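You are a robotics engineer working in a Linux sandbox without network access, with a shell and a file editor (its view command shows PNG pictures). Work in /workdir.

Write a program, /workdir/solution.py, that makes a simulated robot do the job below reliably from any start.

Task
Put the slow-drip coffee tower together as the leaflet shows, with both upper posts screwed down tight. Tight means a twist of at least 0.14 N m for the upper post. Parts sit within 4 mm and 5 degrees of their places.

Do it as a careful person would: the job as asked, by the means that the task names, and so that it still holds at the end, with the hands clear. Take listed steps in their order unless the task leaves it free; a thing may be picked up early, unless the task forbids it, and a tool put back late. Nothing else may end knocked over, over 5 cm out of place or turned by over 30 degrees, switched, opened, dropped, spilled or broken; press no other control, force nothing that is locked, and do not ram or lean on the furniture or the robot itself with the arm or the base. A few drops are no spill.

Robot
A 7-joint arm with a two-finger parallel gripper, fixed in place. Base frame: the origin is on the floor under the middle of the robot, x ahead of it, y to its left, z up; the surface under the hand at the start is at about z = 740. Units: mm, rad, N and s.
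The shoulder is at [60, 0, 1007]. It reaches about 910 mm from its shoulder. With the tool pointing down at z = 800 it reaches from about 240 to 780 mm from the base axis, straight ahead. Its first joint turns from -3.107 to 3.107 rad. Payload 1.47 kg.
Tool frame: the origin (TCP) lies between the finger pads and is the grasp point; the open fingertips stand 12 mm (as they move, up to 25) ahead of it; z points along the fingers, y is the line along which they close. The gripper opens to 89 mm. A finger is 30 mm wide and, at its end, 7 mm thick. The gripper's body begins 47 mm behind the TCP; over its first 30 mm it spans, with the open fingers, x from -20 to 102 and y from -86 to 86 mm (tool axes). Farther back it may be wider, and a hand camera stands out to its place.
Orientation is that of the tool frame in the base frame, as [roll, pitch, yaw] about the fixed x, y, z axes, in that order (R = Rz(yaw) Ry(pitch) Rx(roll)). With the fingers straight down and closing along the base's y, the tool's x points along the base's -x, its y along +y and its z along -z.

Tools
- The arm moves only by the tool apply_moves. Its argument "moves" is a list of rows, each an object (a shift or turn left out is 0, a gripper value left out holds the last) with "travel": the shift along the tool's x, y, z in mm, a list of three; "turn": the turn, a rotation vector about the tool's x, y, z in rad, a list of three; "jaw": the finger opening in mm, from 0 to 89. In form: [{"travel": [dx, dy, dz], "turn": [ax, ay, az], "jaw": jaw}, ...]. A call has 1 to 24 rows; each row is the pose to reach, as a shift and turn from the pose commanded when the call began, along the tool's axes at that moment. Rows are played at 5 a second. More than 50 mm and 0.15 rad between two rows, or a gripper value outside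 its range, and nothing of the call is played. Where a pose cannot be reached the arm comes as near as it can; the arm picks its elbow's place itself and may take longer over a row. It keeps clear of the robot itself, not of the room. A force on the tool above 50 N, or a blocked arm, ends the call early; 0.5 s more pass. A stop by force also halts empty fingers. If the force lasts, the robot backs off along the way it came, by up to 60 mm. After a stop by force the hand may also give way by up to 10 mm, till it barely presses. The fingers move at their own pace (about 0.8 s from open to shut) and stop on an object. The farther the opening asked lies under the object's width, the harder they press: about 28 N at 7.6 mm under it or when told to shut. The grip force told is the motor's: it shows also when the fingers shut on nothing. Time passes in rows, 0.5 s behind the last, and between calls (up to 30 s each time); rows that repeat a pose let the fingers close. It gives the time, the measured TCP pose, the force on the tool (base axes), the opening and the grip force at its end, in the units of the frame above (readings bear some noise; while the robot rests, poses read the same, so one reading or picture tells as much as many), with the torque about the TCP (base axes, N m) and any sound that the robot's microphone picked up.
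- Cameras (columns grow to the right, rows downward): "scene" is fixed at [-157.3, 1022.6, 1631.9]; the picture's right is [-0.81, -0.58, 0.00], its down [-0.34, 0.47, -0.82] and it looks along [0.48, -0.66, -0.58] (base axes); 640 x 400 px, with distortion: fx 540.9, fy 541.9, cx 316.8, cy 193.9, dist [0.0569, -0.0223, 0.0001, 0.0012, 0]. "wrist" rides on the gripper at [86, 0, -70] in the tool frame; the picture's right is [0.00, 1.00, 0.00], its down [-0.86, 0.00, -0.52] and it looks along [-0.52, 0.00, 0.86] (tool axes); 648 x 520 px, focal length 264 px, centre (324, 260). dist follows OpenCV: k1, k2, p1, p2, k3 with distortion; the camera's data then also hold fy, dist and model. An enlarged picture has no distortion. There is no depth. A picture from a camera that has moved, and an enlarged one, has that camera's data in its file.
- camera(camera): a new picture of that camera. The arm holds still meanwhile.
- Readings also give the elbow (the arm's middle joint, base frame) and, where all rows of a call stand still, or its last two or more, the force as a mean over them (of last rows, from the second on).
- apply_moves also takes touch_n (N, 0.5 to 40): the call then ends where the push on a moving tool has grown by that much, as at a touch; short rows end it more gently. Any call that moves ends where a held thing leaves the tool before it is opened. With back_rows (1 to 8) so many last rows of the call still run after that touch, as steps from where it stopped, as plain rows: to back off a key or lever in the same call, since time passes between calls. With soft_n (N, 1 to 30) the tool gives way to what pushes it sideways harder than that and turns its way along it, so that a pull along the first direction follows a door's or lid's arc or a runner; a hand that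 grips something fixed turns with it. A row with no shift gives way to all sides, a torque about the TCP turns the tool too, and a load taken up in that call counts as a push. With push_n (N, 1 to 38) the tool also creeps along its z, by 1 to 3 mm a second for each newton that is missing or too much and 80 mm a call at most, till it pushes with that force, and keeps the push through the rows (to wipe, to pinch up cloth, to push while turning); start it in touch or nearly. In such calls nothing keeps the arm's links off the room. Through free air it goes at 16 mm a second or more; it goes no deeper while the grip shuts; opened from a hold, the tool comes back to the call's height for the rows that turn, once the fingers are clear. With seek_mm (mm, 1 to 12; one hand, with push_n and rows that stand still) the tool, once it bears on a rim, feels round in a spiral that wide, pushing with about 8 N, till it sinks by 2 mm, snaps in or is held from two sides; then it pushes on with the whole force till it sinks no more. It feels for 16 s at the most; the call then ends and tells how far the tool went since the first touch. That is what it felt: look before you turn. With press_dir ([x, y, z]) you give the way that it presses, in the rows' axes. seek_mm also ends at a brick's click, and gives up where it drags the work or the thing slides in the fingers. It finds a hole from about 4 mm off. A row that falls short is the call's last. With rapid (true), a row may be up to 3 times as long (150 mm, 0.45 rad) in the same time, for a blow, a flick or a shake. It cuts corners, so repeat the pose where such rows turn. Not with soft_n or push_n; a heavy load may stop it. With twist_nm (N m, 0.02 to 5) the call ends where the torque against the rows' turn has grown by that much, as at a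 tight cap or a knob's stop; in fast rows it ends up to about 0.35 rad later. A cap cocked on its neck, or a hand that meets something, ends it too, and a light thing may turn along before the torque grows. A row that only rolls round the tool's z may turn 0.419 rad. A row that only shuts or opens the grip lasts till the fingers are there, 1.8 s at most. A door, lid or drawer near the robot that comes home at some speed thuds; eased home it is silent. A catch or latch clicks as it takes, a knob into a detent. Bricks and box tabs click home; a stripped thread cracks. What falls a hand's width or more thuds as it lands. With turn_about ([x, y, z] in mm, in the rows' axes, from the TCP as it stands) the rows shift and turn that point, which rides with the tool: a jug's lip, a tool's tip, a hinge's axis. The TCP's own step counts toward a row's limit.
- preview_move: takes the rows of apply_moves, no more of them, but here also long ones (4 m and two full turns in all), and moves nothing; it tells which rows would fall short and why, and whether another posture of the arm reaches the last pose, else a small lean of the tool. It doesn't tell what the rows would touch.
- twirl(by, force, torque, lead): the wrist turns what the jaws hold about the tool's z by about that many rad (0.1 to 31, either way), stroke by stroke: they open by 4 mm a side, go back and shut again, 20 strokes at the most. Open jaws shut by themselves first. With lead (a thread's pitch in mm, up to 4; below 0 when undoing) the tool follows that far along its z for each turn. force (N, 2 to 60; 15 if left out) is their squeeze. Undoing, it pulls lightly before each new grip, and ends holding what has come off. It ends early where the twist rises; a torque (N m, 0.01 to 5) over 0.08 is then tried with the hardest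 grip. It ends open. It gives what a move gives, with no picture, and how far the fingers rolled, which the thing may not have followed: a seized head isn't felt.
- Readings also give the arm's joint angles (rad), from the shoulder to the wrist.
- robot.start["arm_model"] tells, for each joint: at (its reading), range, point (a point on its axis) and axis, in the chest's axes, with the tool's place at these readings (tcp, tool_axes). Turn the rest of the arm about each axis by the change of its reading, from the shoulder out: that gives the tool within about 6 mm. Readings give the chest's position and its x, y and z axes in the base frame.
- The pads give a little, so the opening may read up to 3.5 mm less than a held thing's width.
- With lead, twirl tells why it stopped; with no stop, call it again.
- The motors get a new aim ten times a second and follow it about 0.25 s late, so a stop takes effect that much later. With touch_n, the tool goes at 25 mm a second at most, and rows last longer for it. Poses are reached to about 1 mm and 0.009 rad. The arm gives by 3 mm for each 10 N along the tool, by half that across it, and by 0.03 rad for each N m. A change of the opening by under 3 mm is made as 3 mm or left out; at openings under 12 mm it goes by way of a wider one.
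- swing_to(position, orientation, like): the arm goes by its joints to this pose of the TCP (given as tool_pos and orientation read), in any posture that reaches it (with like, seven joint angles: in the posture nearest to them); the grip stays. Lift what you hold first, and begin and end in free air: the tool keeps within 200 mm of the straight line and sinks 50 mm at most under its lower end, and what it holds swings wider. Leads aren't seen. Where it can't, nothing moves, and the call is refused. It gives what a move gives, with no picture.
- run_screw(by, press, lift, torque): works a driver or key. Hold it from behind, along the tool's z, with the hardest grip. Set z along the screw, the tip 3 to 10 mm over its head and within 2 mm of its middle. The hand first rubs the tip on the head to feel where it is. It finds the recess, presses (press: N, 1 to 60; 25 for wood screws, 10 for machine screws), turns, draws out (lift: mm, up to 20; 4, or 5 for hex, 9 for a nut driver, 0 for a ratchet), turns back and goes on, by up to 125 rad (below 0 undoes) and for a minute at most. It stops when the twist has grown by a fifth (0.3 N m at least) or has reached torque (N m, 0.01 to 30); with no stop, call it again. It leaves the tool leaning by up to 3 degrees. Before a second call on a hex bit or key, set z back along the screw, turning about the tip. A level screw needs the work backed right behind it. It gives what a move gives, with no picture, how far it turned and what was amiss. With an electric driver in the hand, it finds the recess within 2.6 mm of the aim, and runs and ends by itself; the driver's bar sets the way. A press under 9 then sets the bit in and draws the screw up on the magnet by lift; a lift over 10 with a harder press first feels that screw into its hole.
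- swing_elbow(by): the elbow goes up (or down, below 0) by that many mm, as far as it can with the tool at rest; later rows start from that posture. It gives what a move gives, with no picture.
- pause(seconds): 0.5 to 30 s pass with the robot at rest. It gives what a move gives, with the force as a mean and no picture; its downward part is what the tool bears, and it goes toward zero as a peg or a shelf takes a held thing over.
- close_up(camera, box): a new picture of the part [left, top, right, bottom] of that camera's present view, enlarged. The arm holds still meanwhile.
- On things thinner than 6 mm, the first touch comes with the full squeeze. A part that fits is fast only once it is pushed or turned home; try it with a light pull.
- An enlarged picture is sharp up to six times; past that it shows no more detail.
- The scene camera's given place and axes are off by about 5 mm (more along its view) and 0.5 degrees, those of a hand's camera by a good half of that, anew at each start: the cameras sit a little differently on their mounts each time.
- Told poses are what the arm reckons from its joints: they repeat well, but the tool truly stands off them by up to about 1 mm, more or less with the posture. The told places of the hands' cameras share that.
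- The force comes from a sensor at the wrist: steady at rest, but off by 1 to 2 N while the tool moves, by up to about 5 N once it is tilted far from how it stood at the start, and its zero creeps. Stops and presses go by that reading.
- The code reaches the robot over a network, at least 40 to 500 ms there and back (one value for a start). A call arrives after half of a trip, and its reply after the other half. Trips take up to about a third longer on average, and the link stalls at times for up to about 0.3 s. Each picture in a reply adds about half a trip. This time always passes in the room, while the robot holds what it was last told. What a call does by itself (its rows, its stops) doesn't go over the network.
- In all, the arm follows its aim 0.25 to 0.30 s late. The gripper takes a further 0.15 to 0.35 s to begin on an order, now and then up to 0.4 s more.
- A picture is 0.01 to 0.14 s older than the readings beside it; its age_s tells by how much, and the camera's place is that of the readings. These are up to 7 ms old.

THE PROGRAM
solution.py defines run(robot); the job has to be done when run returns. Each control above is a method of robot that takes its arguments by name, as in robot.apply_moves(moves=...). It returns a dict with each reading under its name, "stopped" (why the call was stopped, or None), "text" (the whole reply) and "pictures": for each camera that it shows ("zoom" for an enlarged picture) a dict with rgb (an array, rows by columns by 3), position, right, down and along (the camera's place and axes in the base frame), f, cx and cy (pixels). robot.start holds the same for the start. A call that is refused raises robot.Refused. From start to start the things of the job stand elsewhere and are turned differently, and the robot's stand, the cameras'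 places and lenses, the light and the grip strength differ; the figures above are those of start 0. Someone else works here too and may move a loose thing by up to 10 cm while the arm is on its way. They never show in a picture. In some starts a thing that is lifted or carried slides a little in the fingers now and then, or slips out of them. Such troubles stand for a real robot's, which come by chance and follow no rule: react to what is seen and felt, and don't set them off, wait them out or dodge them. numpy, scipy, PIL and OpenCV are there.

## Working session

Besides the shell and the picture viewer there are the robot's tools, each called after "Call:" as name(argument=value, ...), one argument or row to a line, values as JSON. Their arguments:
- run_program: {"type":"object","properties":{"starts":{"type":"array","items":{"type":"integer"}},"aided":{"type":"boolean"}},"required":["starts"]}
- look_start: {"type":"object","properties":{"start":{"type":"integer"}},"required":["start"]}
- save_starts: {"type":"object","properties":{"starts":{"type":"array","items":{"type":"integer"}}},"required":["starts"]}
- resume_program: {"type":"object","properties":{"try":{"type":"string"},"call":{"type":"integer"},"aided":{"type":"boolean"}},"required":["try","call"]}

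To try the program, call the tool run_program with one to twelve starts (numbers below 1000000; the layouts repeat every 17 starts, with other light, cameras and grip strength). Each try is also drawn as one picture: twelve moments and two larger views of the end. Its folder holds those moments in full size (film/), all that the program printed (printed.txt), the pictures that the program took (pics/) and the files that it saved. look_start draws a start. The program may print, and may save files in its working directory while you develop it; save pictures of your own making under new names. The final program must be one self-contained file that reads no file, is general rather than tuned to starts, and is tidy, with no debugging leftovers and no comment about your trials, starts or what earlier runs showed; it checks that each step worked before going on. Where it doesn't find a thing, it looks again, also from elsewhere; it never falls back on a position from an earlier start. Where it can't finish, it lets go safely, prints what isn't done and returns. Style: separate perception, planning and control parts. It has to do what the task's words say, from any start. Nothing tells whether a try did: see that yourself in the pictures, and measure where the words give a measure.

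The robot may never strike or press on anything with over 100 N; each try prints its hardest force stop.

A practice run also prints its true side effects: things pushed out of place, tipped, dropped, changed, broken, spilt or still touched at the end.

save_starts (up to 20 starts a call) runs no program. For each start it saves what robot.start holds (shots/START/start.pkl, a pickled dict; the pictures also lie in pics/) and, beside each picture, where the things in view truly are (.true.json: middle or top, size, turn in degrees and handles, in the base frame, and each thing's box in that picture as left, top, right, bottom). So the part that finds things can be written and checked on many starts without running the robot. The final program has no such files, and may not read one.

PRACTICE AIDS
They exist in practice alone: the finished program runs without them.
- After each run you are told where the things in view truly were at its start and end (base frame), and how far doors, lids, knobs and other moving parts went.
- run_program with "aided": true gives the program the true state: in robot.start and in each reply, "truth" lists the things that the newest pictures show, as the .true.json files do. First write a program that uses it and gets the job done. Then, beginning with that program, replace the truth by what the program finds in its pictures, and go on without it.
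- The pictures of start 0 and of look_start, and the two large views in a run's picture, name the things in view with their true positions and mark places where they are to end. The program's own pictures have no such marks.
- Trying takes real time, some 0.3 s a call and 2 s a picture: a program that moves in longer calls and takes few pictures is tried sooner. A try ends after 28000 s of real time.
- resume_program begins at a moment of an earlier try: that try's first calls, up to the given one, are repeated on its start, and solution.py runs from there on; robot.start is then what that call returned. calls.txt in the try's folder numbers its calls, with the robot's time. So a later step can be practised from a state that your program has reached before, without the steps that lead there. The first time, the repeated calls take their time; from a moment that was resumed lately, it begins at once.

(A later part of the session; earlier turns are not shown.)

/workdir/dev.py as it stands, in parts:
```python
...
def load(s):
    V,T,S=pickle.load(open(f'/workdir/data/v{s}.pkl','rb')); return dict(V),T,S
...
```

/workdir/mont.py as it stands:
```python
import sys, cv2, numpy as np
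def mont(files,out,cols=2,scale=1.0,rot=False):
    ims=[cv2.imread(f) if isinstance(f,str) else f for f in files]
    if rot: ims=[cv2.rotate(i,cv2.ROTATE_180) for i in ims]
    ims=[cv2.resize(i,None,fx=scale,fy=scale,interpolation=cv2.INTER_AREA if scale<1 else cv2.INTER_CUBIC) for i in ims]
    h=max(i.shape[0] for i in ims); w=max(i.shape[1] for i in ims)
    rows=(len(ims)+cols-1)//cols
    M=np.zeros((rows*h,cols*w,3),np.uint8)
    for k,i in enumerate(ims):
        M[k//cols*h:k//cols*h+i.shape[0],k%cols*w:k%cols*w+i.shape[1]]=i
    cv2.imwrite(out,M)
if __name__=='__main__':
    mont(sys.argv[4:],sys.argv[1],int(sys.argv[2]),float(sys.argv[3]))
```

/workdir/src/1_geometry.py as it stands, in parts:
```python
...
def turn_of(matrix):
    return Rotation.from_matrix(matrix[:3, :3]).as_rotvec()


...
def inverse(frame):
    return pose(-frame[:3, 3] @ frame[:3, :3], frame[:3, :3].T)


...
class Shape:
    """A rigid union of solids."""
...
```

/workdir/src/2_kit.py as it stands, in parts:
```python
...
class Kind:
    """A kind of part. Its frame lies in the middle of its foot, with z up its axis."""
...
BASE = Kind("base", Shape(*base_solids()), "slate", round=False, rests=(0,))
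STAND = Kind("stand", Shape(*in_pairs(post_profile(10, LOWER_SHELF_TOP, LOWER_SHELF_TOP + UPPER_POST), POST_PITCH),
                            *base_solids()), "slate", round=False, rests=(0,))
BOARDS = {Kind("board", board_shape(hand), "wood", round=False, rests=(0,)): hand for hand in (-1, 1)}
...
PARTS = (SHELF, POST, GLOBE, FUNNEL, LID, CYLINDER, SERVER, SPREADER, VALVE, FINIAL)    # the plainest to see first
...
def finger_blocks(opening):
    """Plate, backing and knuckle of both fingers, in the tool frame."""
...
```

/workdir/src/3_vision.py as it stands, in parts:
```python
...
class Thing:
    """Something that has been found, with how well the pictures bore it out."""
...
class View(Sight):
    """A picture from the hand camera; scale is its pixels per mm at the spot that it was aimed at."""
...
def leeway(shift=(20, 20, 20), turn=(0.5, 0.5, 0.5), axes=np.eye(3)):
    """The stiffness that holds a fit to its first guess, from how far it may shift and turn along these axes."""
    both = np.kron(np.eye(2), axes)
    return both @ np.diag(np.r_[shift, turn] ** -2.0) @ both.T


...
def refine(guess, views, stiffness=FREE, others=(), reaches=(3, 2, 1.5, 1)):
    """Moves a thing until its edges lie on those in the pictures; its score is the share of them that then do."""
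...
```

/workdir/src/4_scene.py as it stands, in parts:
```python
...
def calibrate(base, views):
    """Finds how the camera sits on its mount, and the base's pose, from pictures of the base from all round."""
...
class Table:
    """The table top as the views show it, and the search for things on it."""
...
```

```bash
cd /workdir && cat >> dev.py <<'EOF'
BYNAME={k.name:k for k in PARTS+(BASE,STAND)}
def unpack(p): return Thing([k for k,h in BOARDS.items() if h==p[1]][0] if p[0]=='board' else BYNAME[p[0]],p[2],p[3])
class Run:
    def __init__(s,d,name='end'):
        s.d=d=glob.glob(f'/workdir/runs/*{d}')[-1]; s.__dict__.update(pickle.load(open(f'{d}/{name}.pkl','rb')))
        s.files=sorted((f for f in glob.glob(d+'/pics/*.png') if not os.path.basename(f).startswith('000')),key=lambda f:int(os.path.basename(f).split('_')[0]))
        t=Table.__new__(Table); t.__dict__.update(s.table); s.table=t
        s.base=unpack(s.base); s.boards=[unpack(p) for p in s.boards]; s.loose=[unpack(p) for p in s.loose]; s.placed=[unpack(p[3]) for p in s.placed]
    def view(s,n,M=None):
        p=dict(s.shots[n]); p['rgb']=cv2.imread(s.files[n])[...,::-1]
        v=View(p,p['mount'],s.correction if M is None else M,p['opening'],p['aim']); v.rgb=p['rgb']; return v
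EOF
cat > t12.py <<'EOF'
from dev import *
for d in ('010_start0','010_start6'):
    r=Run(d); V=[r.view(n) for n in range(12)]
    for n,v in enumerate(V):
        f=refine(r.base,[v],leeway((3,3,3),(1e-4,)*3)); e=f.middle-r.base.middle
        print(n,v.eye.round(),r.shots[n]['q'],round(v.scale,2),e@v.frame[:3,:3],round(f.score,2))
    for sel in (range(12),range(5,12),range(5,9),[0,1,2,3,4,9,10,11]):
        b,M=calibrate(r.base,[V[n] for n in sel]); print(b.frame[:3,3],M[:3,3],np.degrees(turn_of(M)))
        v=r.view(0,M); F=Kind('f',Shape(*[b for i,b in enumerate(finger_blocks(88.7)) if i%3<2]),'',round=False); v.unmasked[:]=1
        f=refine(Thing(F,v.tool),[v],leeway((.01,5,5),(1e-4,)*3,v.tool[:3,:3])); print('     fingers',(inverse(v.tool)@f.frame)[:3,3],round(f.score,2))
mont([r.view(n).rgb[...,::-1] for n in (1,3,5,9,10,11,12,13,14,15,20,23)],'tmp/a.png',4,0.75)
EOF
python3 t12.py
```

```text
0 [ 459. -185. 1282.] [-0.42 -0.58 -0.01  2.1  -0.01  1.2   0.01] 0.5 [0.13 0.14 0.09] 0.72
1 [ 499.    4. 1282.] [-0.2  -0.59  0.13  2.11  0.1   1.2  -0.09] 0.5 [ 0.12 -0.11 -0.15] 0.72
2 [ 457.  188. 1284.] [ 0.03 -0.61  0.26  2.1   0.23  1.23 -0.19] 0.5 [-0.18  0.1   0.19] 0.72
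3 [ 340.  338. 1283.] [ 0.24 -0.66  0.4   2.09  0.37  1.26 -0.3 ] 0.5 [0.19 0.2  0.07] 0.69
4 [ 172.  426. 1284.] [ 0.45 -0.72  0.51  2.08  0.5   1.33 -0.42] 0.5 [-0.03 -0.22  0.2 ] 0.69
5 [ 484.   -4. 1048.] [-0.76 -0.02  0.92  2.03  0.02  1.11  2.2 ] 1.55 [-0.02 -0.04  0.01] 0.5
6 [ 595.   26. 1048.] [-0.7  -0.01  0.85  2.02  0.01  1.13  0.76] 2.06 [ 0.11  0.16 -0.02] 0.47
7 [ 575.  143. 1047.] [-0.64 -0.01  0.8   2.02  0.01  1.13 -0.74] 1.48 [ 0.06 -0.02 -0.26] 0.51
8 [ 461.  135. 1047.] [-0.59 -0.01  0.74  2.03  0.    1.12 -2.18] 1.99 [-0.05  0.1  -0.29] 0.46
9 [ 508.  233. 1016.] [-0.47 -0.24  0.96  2.26  0.    1.03 -0.01] 1.58 [0.15 0.01 0.2 ] 0.54
10 [ 422.  199. 1015.] [ 0.13 -0.61  0.42  2.84  0.06  0.5  -0.05] 1.49 [-0.09 -0.16  0.29] 0.55
11 [ 559.  -78. 1016.] [-0.24 -0.12  0.02  2.24  0.22  1.06 -0.18] 1.63 [-0.01 -0.06 -0.16] 0.52
[522.02  73.84 739.65] [-2.48  0.26 -2.39] [0.06 0.06 0.61]
     fingers [ 0.   -0.16 -1.19] 0.56
[522.01  73.85 739.88] [-2.43  0.05 -2.68] [-0.01  0.08  0.54]
     fingers [ 0.   -0.04 -1.41] 0.52
[522.01  73.87 736.34] [ 5.02 -2.12  0.48] [-0.08 -2.43  4.58]
     fingers [ 0.   -0.87  0.58] 0.28
[522.44  74.19 739.3 ] [-2.69 -0.25 -2.6 ] [0.05 0.06 0.58]
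     fingers [ 0.   -0.34 -1.07] 0.46
0 [ 461. -188. 1286.] [-0.42 -0.58 -0.01  2.11 -0.    1.2   0.  ] 0.5 [-0.47  0.32 -0.48] 0.68
1 [ 503.    1. 1285.] [-0.2  -0.59  0.14  2.1   0.1   1.2  -0.08] 0.5 [-0.33  0.04 -0.11] 0.69
2 [ 461.  186. 1287.] [ 0.01 -0.62  0.28  2.1   0.24  1.23 -0.21] 0.5 [-0.07 -0.43 -0.13] 0.69
3 [ 346.  339. 1287.] [ 0.24 -0.65  0.4   2.09  0.36  1.26 -0.3 ] 0.5 [ 0.21 -0.28 -0.38] 0.69
4 [ 176.  428. 1286.] [ 0.46 -0.72  0.51  2.08  0.5   1.32 -0.41] 0.5 [ 0.48 -0.17 -0.35] 0.69
5 [ 467.  369. 1044.] [ 0.6   0.48  0.35  1.41 -0.17  1.27  2.37] 1.9 [-0.   -0.06 -0.09] 0.49
6 [ 545.  461. 1044.] [ 0.61  0.48  0.34  1.41 -0.16  1.27  0.92] 1.59 [-0.04 -0.    0.03] 0.49
7 [ 458.  549. 1044.] [ 0.67  0.48  0.25  1.41 -0.12  1.27 -0.61] 1.68 [-0.01  0.15  0.4 ] 0.45
8 [ 365.  473. 1043.] [ 0.53  0.5   0.44  1.41 -0.22  1.28 -2.  ] 1.77 [ 0.16  0.11 -0.  ] 0.46
9 [ 345.  573. 1012.] [ 0.94  0.29  0.24  1.78 -0.3   1.08  0.2 ] 1.56 [-0.05 -0.02 -0.16] 0.55
10 [ 386.  378. 1042.] [ 0.79 -0.2   0.09  2.69  0.09  0.01 -0.06] 1.45 [-0.33  0.02 -0.31] 0.51
11 [ 585.  367. 1010.] [ 0.56  0.29  0.01  1.77  0.22  1.08 -0.15] 1.57 [0.01 0.19 0.81] 0.5
[455.31 458.5  737.68] [ 0.89 -2.05 -6.31] [-0.16  0.03 -0.04]
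     fingers [ 0.   -0.3  -0.29] 0.51
[455.31 458.45 737.89] [ 1.74 -1.53 -6.72] [-0.07 -0.14 -0.  ]
     fingers [ 0.    0.14 -0.75] 0.53
[455.24 458.72 759.09] [-24.41  12.54 -23.2 ] [ -0.03   8.54 -14.46]
     fingers [-0.    0.14 -1.24] 0.28
[453.32 461.03 737.19] [-1.89 -3.08 -6.34] [-0.22  0.1  -0.33]
     fingers [ 0.   -1.89  0.96] 0.31
```

View /workdir/tmp/a.png

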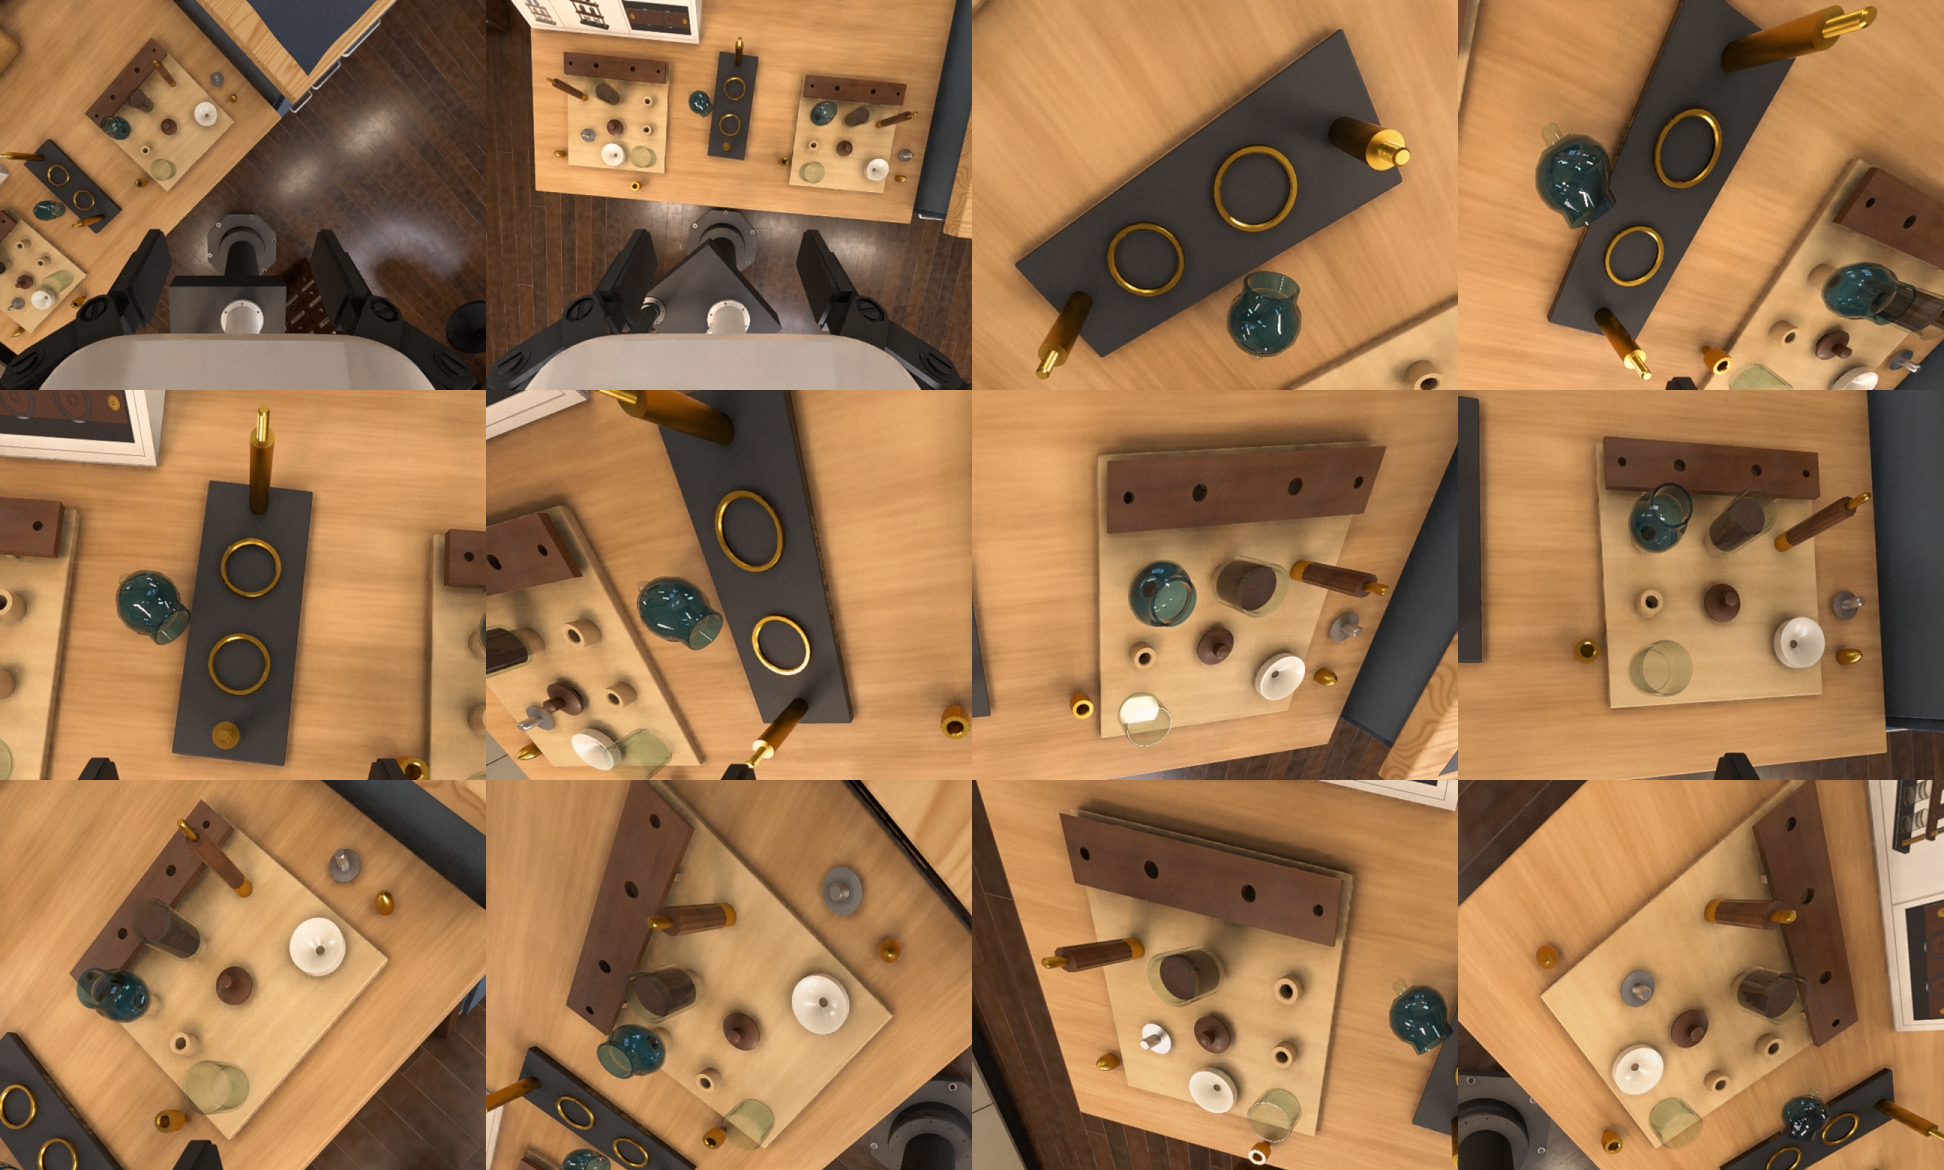

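```bash
cd /workdir && ls && cat build.py && wc -l src/*.py && cat src/1_geometry.py src/2_kit.py
```

```text
build.py
data
debug.py
dev.py
devlib.py
exp.py
fitdev.py
geo
mont.py
pics
runs
shots
solution.py
src
start0
t1.py
t10.py
t11.py
t12.py
t2.py
t3.py
t4.py
t5.py
t6.py
t7.py
t8.py
t9.py
t_cal.py
t_fing.py
t_geo.py
tmp
import glob,sys
s=''.join(open(f).read() for f in sorted(glob.glob('/workdir/src/[0-9]_*.py')))
for extra in sys.argv[1:]: s+=open(extra).read()
open('/workdir/solution.py','w').write(s); print(len(s.splitlines()),'lines')
  221 src/1_geometry.py
  152 src/2_kit.py
  218 src/3_vision.py
  179 src/4_scene.py
  306 src/5_planning.py
   99 src/6_control.py
  113 src/7_job.py
 1288 total
"""Assembles the slow-drip coffee tower.

Sections: geometry, the kit, perception, planning, control, the job.
Units are mm, rad and N. A pose is a 4 x 4 matrix, in the base frame unless said otherwise.
"""
from dataclasses import dataclass, field
from functools import cache, cached_property
from itertools import product

import cv2
import numpy as np
from scipy import ndimage
from scipy.spatial.transform import Rotation

# ======================================================================================
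# Geometry
# ======================================================================================

X, Y, UP = np.eye(3)


def unit(v):
    return v / (np.linalg.norm(v, axis=-1, keepdims=True) + 1e-12)


def rotation(vector):
    return cv2.Rodrigues(np.asarray(vector, float))[0]


def turn_of(matrix):
    return Rotation.from_matrix(matrix[:3, :3]).as_rotvec()


def pose(position=(0, 0, 0), axes=np.eye(3)):
    result = np.eye(4)
    result[:3, :3], result[:3, 3] = axes, position
    return result


def tool_pose(reply):
    return pose(reply["tool_pos"], Rotation.from_euler("xyz", reply["orientation"]).as_matrix())


def inverse(frame):
    return pose(-frame[:3, 3] @ frame[:3, :3], frame[:3, :3].T)


def turned(vector):
    return pose(axes=rotation(vector))


def shifted(frame, by):
    return pose(frame[:3, 3] + by, frame[:3, :3])


def apply(frame, points):
    return points @ frame[:3, :3].T + frame[:3, 3]


def angle_between(a, b):
    return float(np.arccos(np.clip(unit(a) @ unit(b), -1, 1)))


def axes_along(axis):
    """The smallest rotation that takes z to the given axis."""
    hinge = np.cross(UP, axis)
    return rotation((unit(hinge) if hinge.any() else X) * angle_between(UP, axis))


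def level(angle):
    return np.array([np.cos(angle), np.sin(angle), 0.0])


def heading(vector):
    return float(np.arctan2(vector[1], vector[0]))


def spread(low, high, step):
    """Evenly spaced values from low to high, both included, at most a step apart."""
    return np.linspace(low, high, int(np.ceil((high - low) / step)) + 1)


def lattice(*values):
    return np.stack(np.meshgrid(*values, indexing="ij"), -1).reshape(-1, len(values))


def circle(radius, z, step):
    """Points on a circle round the z axis, with the direction outward and the tangent at each."""
    angles = np.linspace(0, 2 * np.pi, max(10, int(2 * np.pi * radius / step)), endpoint=False)
    outward = np.c_[np.cos(angles), np.sin(angles), 0 * angles]
    return radius * outward + z * UP, outward, np.cross(UP, outward)


class Lathe:
    """A turned solid, given by its (radius, height) profile, which runs anticlockwise."""

    CELL, MARGIN, CREASE = 0.25, 12.0, np.radians(35)

    def __init__(self, profile, at=(0, 0, 0), clear=False):
        self.profile, self.at, self.clear = np.array(profile, float), np.array(at, float), clear
        self.ahead = np.roll(self.profile, -1, 0)
        self.normals = unit(self.ahead - self.profile)[:, ::-1] * [1, -1]
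        self.low = np.array([0, self.profile[:, 1].min() - self.MARGIN])
        self.high = self.profile.max(0) + self.MARGIN
        cells = lattice(*(np.arange(a, b + self.CELL, self.CELL) for a, b in zip(self.low, self.high)))
        distance, inside = np.full(len(cells), np.inf), np.zeros(len(cells), bool)
        for a, b in zip(self.profile, self.ahead):
            if a[0] or b[0]:
                t = np.clip((cells - a) @ (b - a) / ((b - a) @ (b - a)), 0, 1)
                distance = np.minimum(distance, np.linalg.norm(cells - a - t[:, None] * (b - a), axis=1))
                if a[1] != b[1]:
                    t = (cells[:, 1] + 1e-6 - a[1]) / (b[1] - a[1])
                    inside ^= (t >= 0) & (t < 1) & (cells[:, 0] < a[0] + t * (b[0] - a[0]))
        self.table = np.where(inside, -distance, distance).reshape(len(np.unique(cells[:, 0])), -1)

    def distance(self, points):
        """Signed distance from the surface."""
        local = points - self.at
        radius, z = np.hypot(local[..., 0], local[..., 1]), local[..., 2]
        near_radius, near_z = np.minimum(radius, self.high[0]), np.clip(z, self.low[1], self.high[1])
        cell = (near_radius / self.CELL + 0.5).astype(int), ((near_z - self.low[1]) / self.CELL + 0.5).astype(int)
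        return self.table[cell] + 0.8 * np.hypot(radius - near_radius, z - near_z)

    def surface(self, step):
        rings = [a + t * (b - a) for a, b in zip(self.profile, self.ahead) if a[0] or b[0]
                 for t in spread(0, 1, step / np.linalg.norm(b - a))[:-1]]
        return np.vstack([circle(radius, z, step)[0] for radius, z in rings]) + self.at

    def edges(self, eye, step):
        """Contours and creases as seen from the eye: points, tangents, and whether each is a contour."""
        eye = eye - self.at
        found = []
        for (radius, z), (next_radius, next_z), before, after in zip(
                self.profile, self.ahead, np.roll(self.normals, 1, 0), self.normals):
            if radius == 0:
                continue
            points, outward, tangents = circle(radius, z, step)
            sight = np.c_[outward @ eye - radius, np.full(len(points), eye[2] - z)]
            contour = (sight @ before) * (sight @ after) < 0
            keep = contour | (before @ after < np.cos(self.CREASE))
            found.append((points[keep], tangents[keep], contour[keep]))
            if abs(after[0]) < 1e-6:
                continue
            cosine = (radius - after[1] * (eye[2] - z) / after[0]) / (np.hypot(*eye[:2]) + 1e-9)
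            for side in (-1, 1) if abs(cosine) < 1 else ():
                out = level(heading(eye) + side * np.arccos(cosine))
                start, run = radius * out + z * UP, (next_radius - radius) * out + (next_z - z) * UP
                count = int(np.ceil(np.linalg.norm(np.cross(run, unit(eye - start))) / step))
                t = (np.arange(count)[:, None] + 0.5) / max(count, 1)
                found.append((start + t * run, np.tile(unit(run), (count, 1)), np.ones(count, bool)))
        points, tangents, contour = map(np.concatenate, zip(*found))
        return points + self.at, tangents, contour


class Block:
    """A box between two corners; its top face may show round holes, given as (x, y, radius)."""

    clear = False

    def __init__(self, low, high, holes=()):
        self.low, self.high, self.holes = np.array(low, float), np.array(high, float), holes

    def distance(self, points):
        beyond = np.maximum(self.low - points, points - self.high)
        return np.linalg.norm(np.maximum(beyond, 0), axis=-1) + np.minimum(beyond.max(-1), 0)

    def surface(self, step):
        points = lattice(*(spread(a, b, step) for a, b in zip(self.low, self.high)))
        return points[((points == self.low) | (points == self.high)).any(1)]

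    def edges(self, eye, step):
        found = []
        facing = eye < self.low, eye > self.high
        for along, first, second in product(range(3), range(2), range(2)):
            i, j = (along + 1) % 3, (along + 2) % 3
            if facing[first][i] or facing[second][j]:
                values = spread(self.low[along], self.high[along], 2 * step)[1:-1]
                points = np.zeros((len(values), 3))
                points[:, along] = values
                points[:, i], points[:, j] = (self.low, self.high)[first][i], (self.low, self.high)[second][j]
                contour = np.full(len(values), facing[first][i] != facing[second][j])
                found.append((points, np.tile(np.eye(3)[along], (len(values), 1)), contour))
        for x, y, radius in self.holes:
            points, _, tangents = circle(radius, self.high[2], step / 2)
            found.append((points + [x, y, 0], tangents, np.ones(len(points), bool)))
        return tuple(map(np.concatenate, zip(*found)))


class Shape:
    """A rigid union of solids."""

    def __init__(self, *solids, step=3.0):
        self.solids = solids
        self.pieces = [solid.surface(step) for solid in solids]
        self.points = np.vstack(self.pieces)
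        self.middle = (self.points.min(0) + self.points.max(0)) / 2
        self.radius = np.linalg.norm(self.points - self.middle, axis=1).max()

    def distance(self, points):
        return np.min([solid.distance(points) for solid in self.solids], 0)

    def hides(self, points, eye, glass_too=False):
        """Which points have one of the solids between them and the eye."""
        rays = unit(eye - points)
        nearest = np.maximum(((self.middle - points) * rays).sum(1) - self.radius, 0)
        steps = np.r_[0.8, 1.6, np.arange(2.8, min(2 * self.radius, 130), 2.5)]
        samples = points[:, None] + (nearest[:, None] + steps)[..., None] * rays[:, None]
        hidden = np.zeros(len(points), bool)
        for solid in self.solids:
            if glass_too or not solid.clear:
                hidden |= solid.distance(samples).min(1) < -0.25
        return hidden

    def edges(self, eye, step):
        """The edges that show from the eye: points, tangents, and how plainly each should show."""
        points, tangents, contour = map(np.concatenate, zip(*(s.edges(eye, step) for s in self.solids)))
        weights = np.where(contour, 1.0, 0.5) * ~self.hides(points, eye)
        if any(solid.clear for solid in self.solids):
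            weights *= np.where(self.hides(points, eye, glass_too=True), 0.4, 1.0)
        keep = weights > 0
        return points[keep], tangents[keep], weights[keep]


# ======================================================================================
# The kit and the hand
# ======================================================================================

PLATE, LOWER_POST, UPPER_POST, STUD, SHELF_THICKNESS = 12.0, 86.0, 86.0, 20.0, 8.0
LOWER_SHELF_TOP = LOWER_POST + SHELF_THICKNESS
UPPER_SHELF_TOP = LOWER_SHELF_TOP + UPPER_POST + SHELF_THICKNESS
POST_PITCH, BREWER_PITCH = 108.0, 45.0
BOARD_TOP, RAIL_TOP, HOLDER_TOP = 10.0, 18.0, 28.0
HOLDERS, PEG = [(0, -73), (85, -73), (85, -143)], (-85, -73)    # on a board, from the middle of its shelf


@dataclass(frozen=True, eq=False)
class Kind:
    """A kind of part. Its frame lies in the middle of its foot, with z up its axis."""

    name: str
    shape: Shape
    colour: str
    grips: tuple = ()               # where the fingers may take it: (width, from this height, to this height)
    entry: float = 0.0              # how far it and its seat overlap once it is home
    round: bool = True
    spout: bool = False
    rests: tuple = (0, BOARD_TOP)   # how high above the table its foot may be when it stands upright


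def lathe(*profile, clear=False):
    return Shape(Lathe(profile, clear=clear), step=2.0)


def spouted(name, shape, colour, grips, spout):
    return Kind(name, shape, colour, grips, spout, spout=True, rests=(0, BOARD_TOP, HOLDER_TOP - spout))


def post_profile(radius, foot, shoulder):
    top = shoulder + STUD
    return [(0, foot), (radius, foot), (radius, shoulder), (4, shoulder), (4, top - 2.5), (2.7, top), (0, top)]


def in_pairs(profile, pitch):
    return [Lathe(profile, side * pitch * X) for side in (-1, 1)]


def base_solids():
    ring = [(23, PLATE), (28, PLATE), (28, PLATE + 6), (24.5, PLATE + 6), (23, PLATE + 4)]
    return [Block((-129.7, -49.7, 0.5), (129.7, 49.7, PLATE - 0.5)),
            *in_pairs(post_profile(9, PLATE, LOWER_POST), POST_PITCH), *in_pairs(ring, BREWER_PITCH)]


def shelf_shape():
    holes = [(side * x, 0, radius) for side in (-1, 1) for x, radius in ((POST_PITCH, 4.75), (BREWER_PITCH, 6.5))]
    return Shape(Block((-125, -25, 0), (125, 25, SHELF_THICKNESS), holes))


def board_shape(hand):
    """A parts board with its rails and holders; its frame lies on the table under the middle of its shelf."""
    holder = [(6.5, BOARD_TOP), (12, BOARD_TOP), (12, HOLDER_TOP), (6.5, HOLDER_TOP)]
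    return Shape(Block((-130, -248, 0), (130, 32, BOARD_TOP)),
                 *(Block((x - 4, -28, BOARD_TOP), (x + 4, 28, RAIL_TOP)) for x in (-80, 80)),
                 *(Lathe(holder, (hand * x, y, 0)) for x, y in HOLDERS))


BASE = Kind("base", Shape(*base_solids()), "slate", round=False, rests=(0,))
STAND = Kind("stand", Shape(*in_pairs(post_profile(10, LOWER_SHELF_TOP, LOWER_SHELF_TOP + UPPER_POST), POST_PITCH),
                            *base_solids()), "slate", round=False, rests=(0,))
BOARDS = {Kind("board", board_shape(hand), "wood", round=False, rests=(0,)): hand for hand in (-1, 1)}
SHELF = Kind("shelf", shelf_shape(), "walnut", ((50, 0, SHELF_THICKNESS),), STUD, round=False,
             rests=(0, BOARD_TOP, RAIL_TOP))
POST = Kind("post", lathe(*post_profile(10, 0, UPPER_POST)), "walnut", ((20, 40, UPPER_POST),), 12)
SERVER = Kind("server", lathe((0, 0), (22, 0), (22, 6.5), (27, 11), (27, 45), (24, 45), (24, 11), (0, 11), clear=True),
              "glass", ((54, 11, 45),), 6)
FUNNEL = Kind("funnel", lathe((5, 0), (21, 0), (23, 2.5), (23, 7), (28, 7), (28, 18), (5, 4)),
              "white", ((56, 7, 18),), 7)
SPREADER = Kind("spreader", lathe((0, 0), (17, 0), (18, 1.5), (18, 5), (6, 5), (6, 25), (5, 26), (0, 26)),
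                "steel", ((12, 5, 25),), 12)
FINIAL = Kind("finial", lathe((5.5, 0), (10, 0), (10, 14), (7.6, 20), (2, 25), (0, 25), (0, 13), (4.5, 13), (4.5, 1.5)),
              "brass", ((20, 0, 14),), 12)
LID = Kind("lid", lathe((0, 0), (13.8, 0), (16, 3), (16, 7), (21, 7), (21, 10), (13, 13), (6, 13), (7.5, 16), (7.5, 26),
                        (5.5, 28), (0, 28)), "walnut", ((15, 16, 26),), 7)
CYLINDER = spouted("cylinder", Shape(
    Lathe([(0, 0), (4, 0), (6, 3), (6, 16), (22, 16), (22, 68), (19, 68), (19, 19), (0, 19)], clear=True),
    Lathe([(0, 19), (19, 19), (19, 56), (0, 56)]), step=2.0), "grounds", ((44, 16, 68),), 16)
VALVE = spouted("valve", lathe((0, 0), (4, 0), (6, 3), (6, 16), (12, 16), (12.3, 34), (8, 34), (6.5, 32), (6.5, 21),
                               (0, 21)), "brass", ((24.6, 18, 34),), 16)
GLOBE = spouted("globe", lathe((0, 0), (4, 0), (6, 3), (6, 12), (12, 12), (21, 19), (26, 28), (27.5, 38), (25, 48),
                               (20, 56), (20, 68), (17, 68), (17, 55), (24, 38), (10, 15), (0, 15)),
                "teal", ((40, 56, 68), (55, 30, 44)), 12)
PARTS = (SHELF, POST, GLOBE, FUNNEL, LID, CYLINDER, SERVER, SPREADER, VALVE, FINIAL)    # the plainest to see first


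@dataclass(frozen=True, eq=False)
class Step:
    """One part of the leaflet: where its foot goes in the base's frame, and the step whose part bears it."""

    kind: Kind
    along: float
    height: float
    support: "Step" = None


def leaflet():
    def pair(kind, pitch, height, supports=(None, None)):
        return [Step(kind, side * pitch, height, support) for side, support in zip((-1, 1), supports)]

    servers = pair(SERVER, BREWER_PITCH, PLATE)
    funnels = pair(FUNNEL, BREWER_PITCH, PLATE + 45 - FUNNEL.entry, servers)
    lower_shelf = [Step(SHELF, 0, LOWER_POST)]
    posts = pair(POST, POST_PITCH, LOWER_SHELF_TOP)
    cylinders = pair(CYLINDER, BREWER_PITCH, LOWER_SHELF_TOP - CYLINDER.entry, 2 * lower_shelf)
    spreaders = pair(SPREADER, BREWER_PITCH, cylinders[0].height + 56, cylinders)
    upper_shelf = [Step(SHELF, 0, LOWER_SHELF_TOP + UPPER_POST)]
    valves = pair(VALVE, BREWER_PITCH, UPPER_SHELF_TOP - VALVE.entry, 2 * upper_shelf)
    finials = pair(FINIAL, POST_PITCH, UPPER_SHELF_TOP, posts)
    globes = pair(GLOBE, BREWER_PITCH, valves[0].height + 34 - GLOBE.entry, valves)
    lids = pair(LID, BREWER_PITCH, globes[0].height + 68 - LID.entry, globes)
    return [servers, funnels, lower_shelf, posts, cylinders, spreaders, upper_shelf, valves, finials, globes, lids]


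WIDEST_OPENING = 89.0


def fingertip(opening):
    """How far the fingertips stand ahead of the TCP: each finger swings on a 55 mm link."""
    return np.sqrt(55.0 ** 2 - (opening / 2 - 9) ** 2) - 30


def finger_blocks(opening):
    """Plate, backing and knuckle of both fingers, in the tool frame."""
    layers = [(15, 0, 7, -40, 0), (8, 7, 14, -42, -8.3), (13, 2, 26, -62, -38)]
    tip, blocks = fingertip(opening), []
    for side, (half, inner, outer, back, front) in product((-1, 1), layers):
        near, far = sorted(side * (opening / 2 + y) for y in (inner, outer))
        blocks.append(Block((-half, near, tip + back), (half, far, tip + front)))
    return blocks


def body_blocks(opening):
    """Linkage, palm, housing, camera with its strut, connector and wrist, in the tool frame."""
    links = 58 + 29 * opening / WIDEST_OPENING
    return [Block((-14, -links, -95), (14, links, -42)), Block((-24, -46, -75), (24, 46, -46)),
            Block((-41, -54, -140), (41, 54, -62)), Block((68, -17, -100), (108, 17, -54)),
            Block((30, -17, -135), (95, 17, -82)), Block((-62, -22, -115), (-35, 22, -76)),
            Block((-50, -50, -215), (50, 50, -135))]


@cache
def hand_points(*openings):
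    """Points on the hand, with its fingers at each of these openings."""
    return np.vstack([block.surface(3.0) for opening in openings for block in finger_blocks(opening)]
                     + [block.surface(8.0) for block in body_blocks(max(openings))])
```

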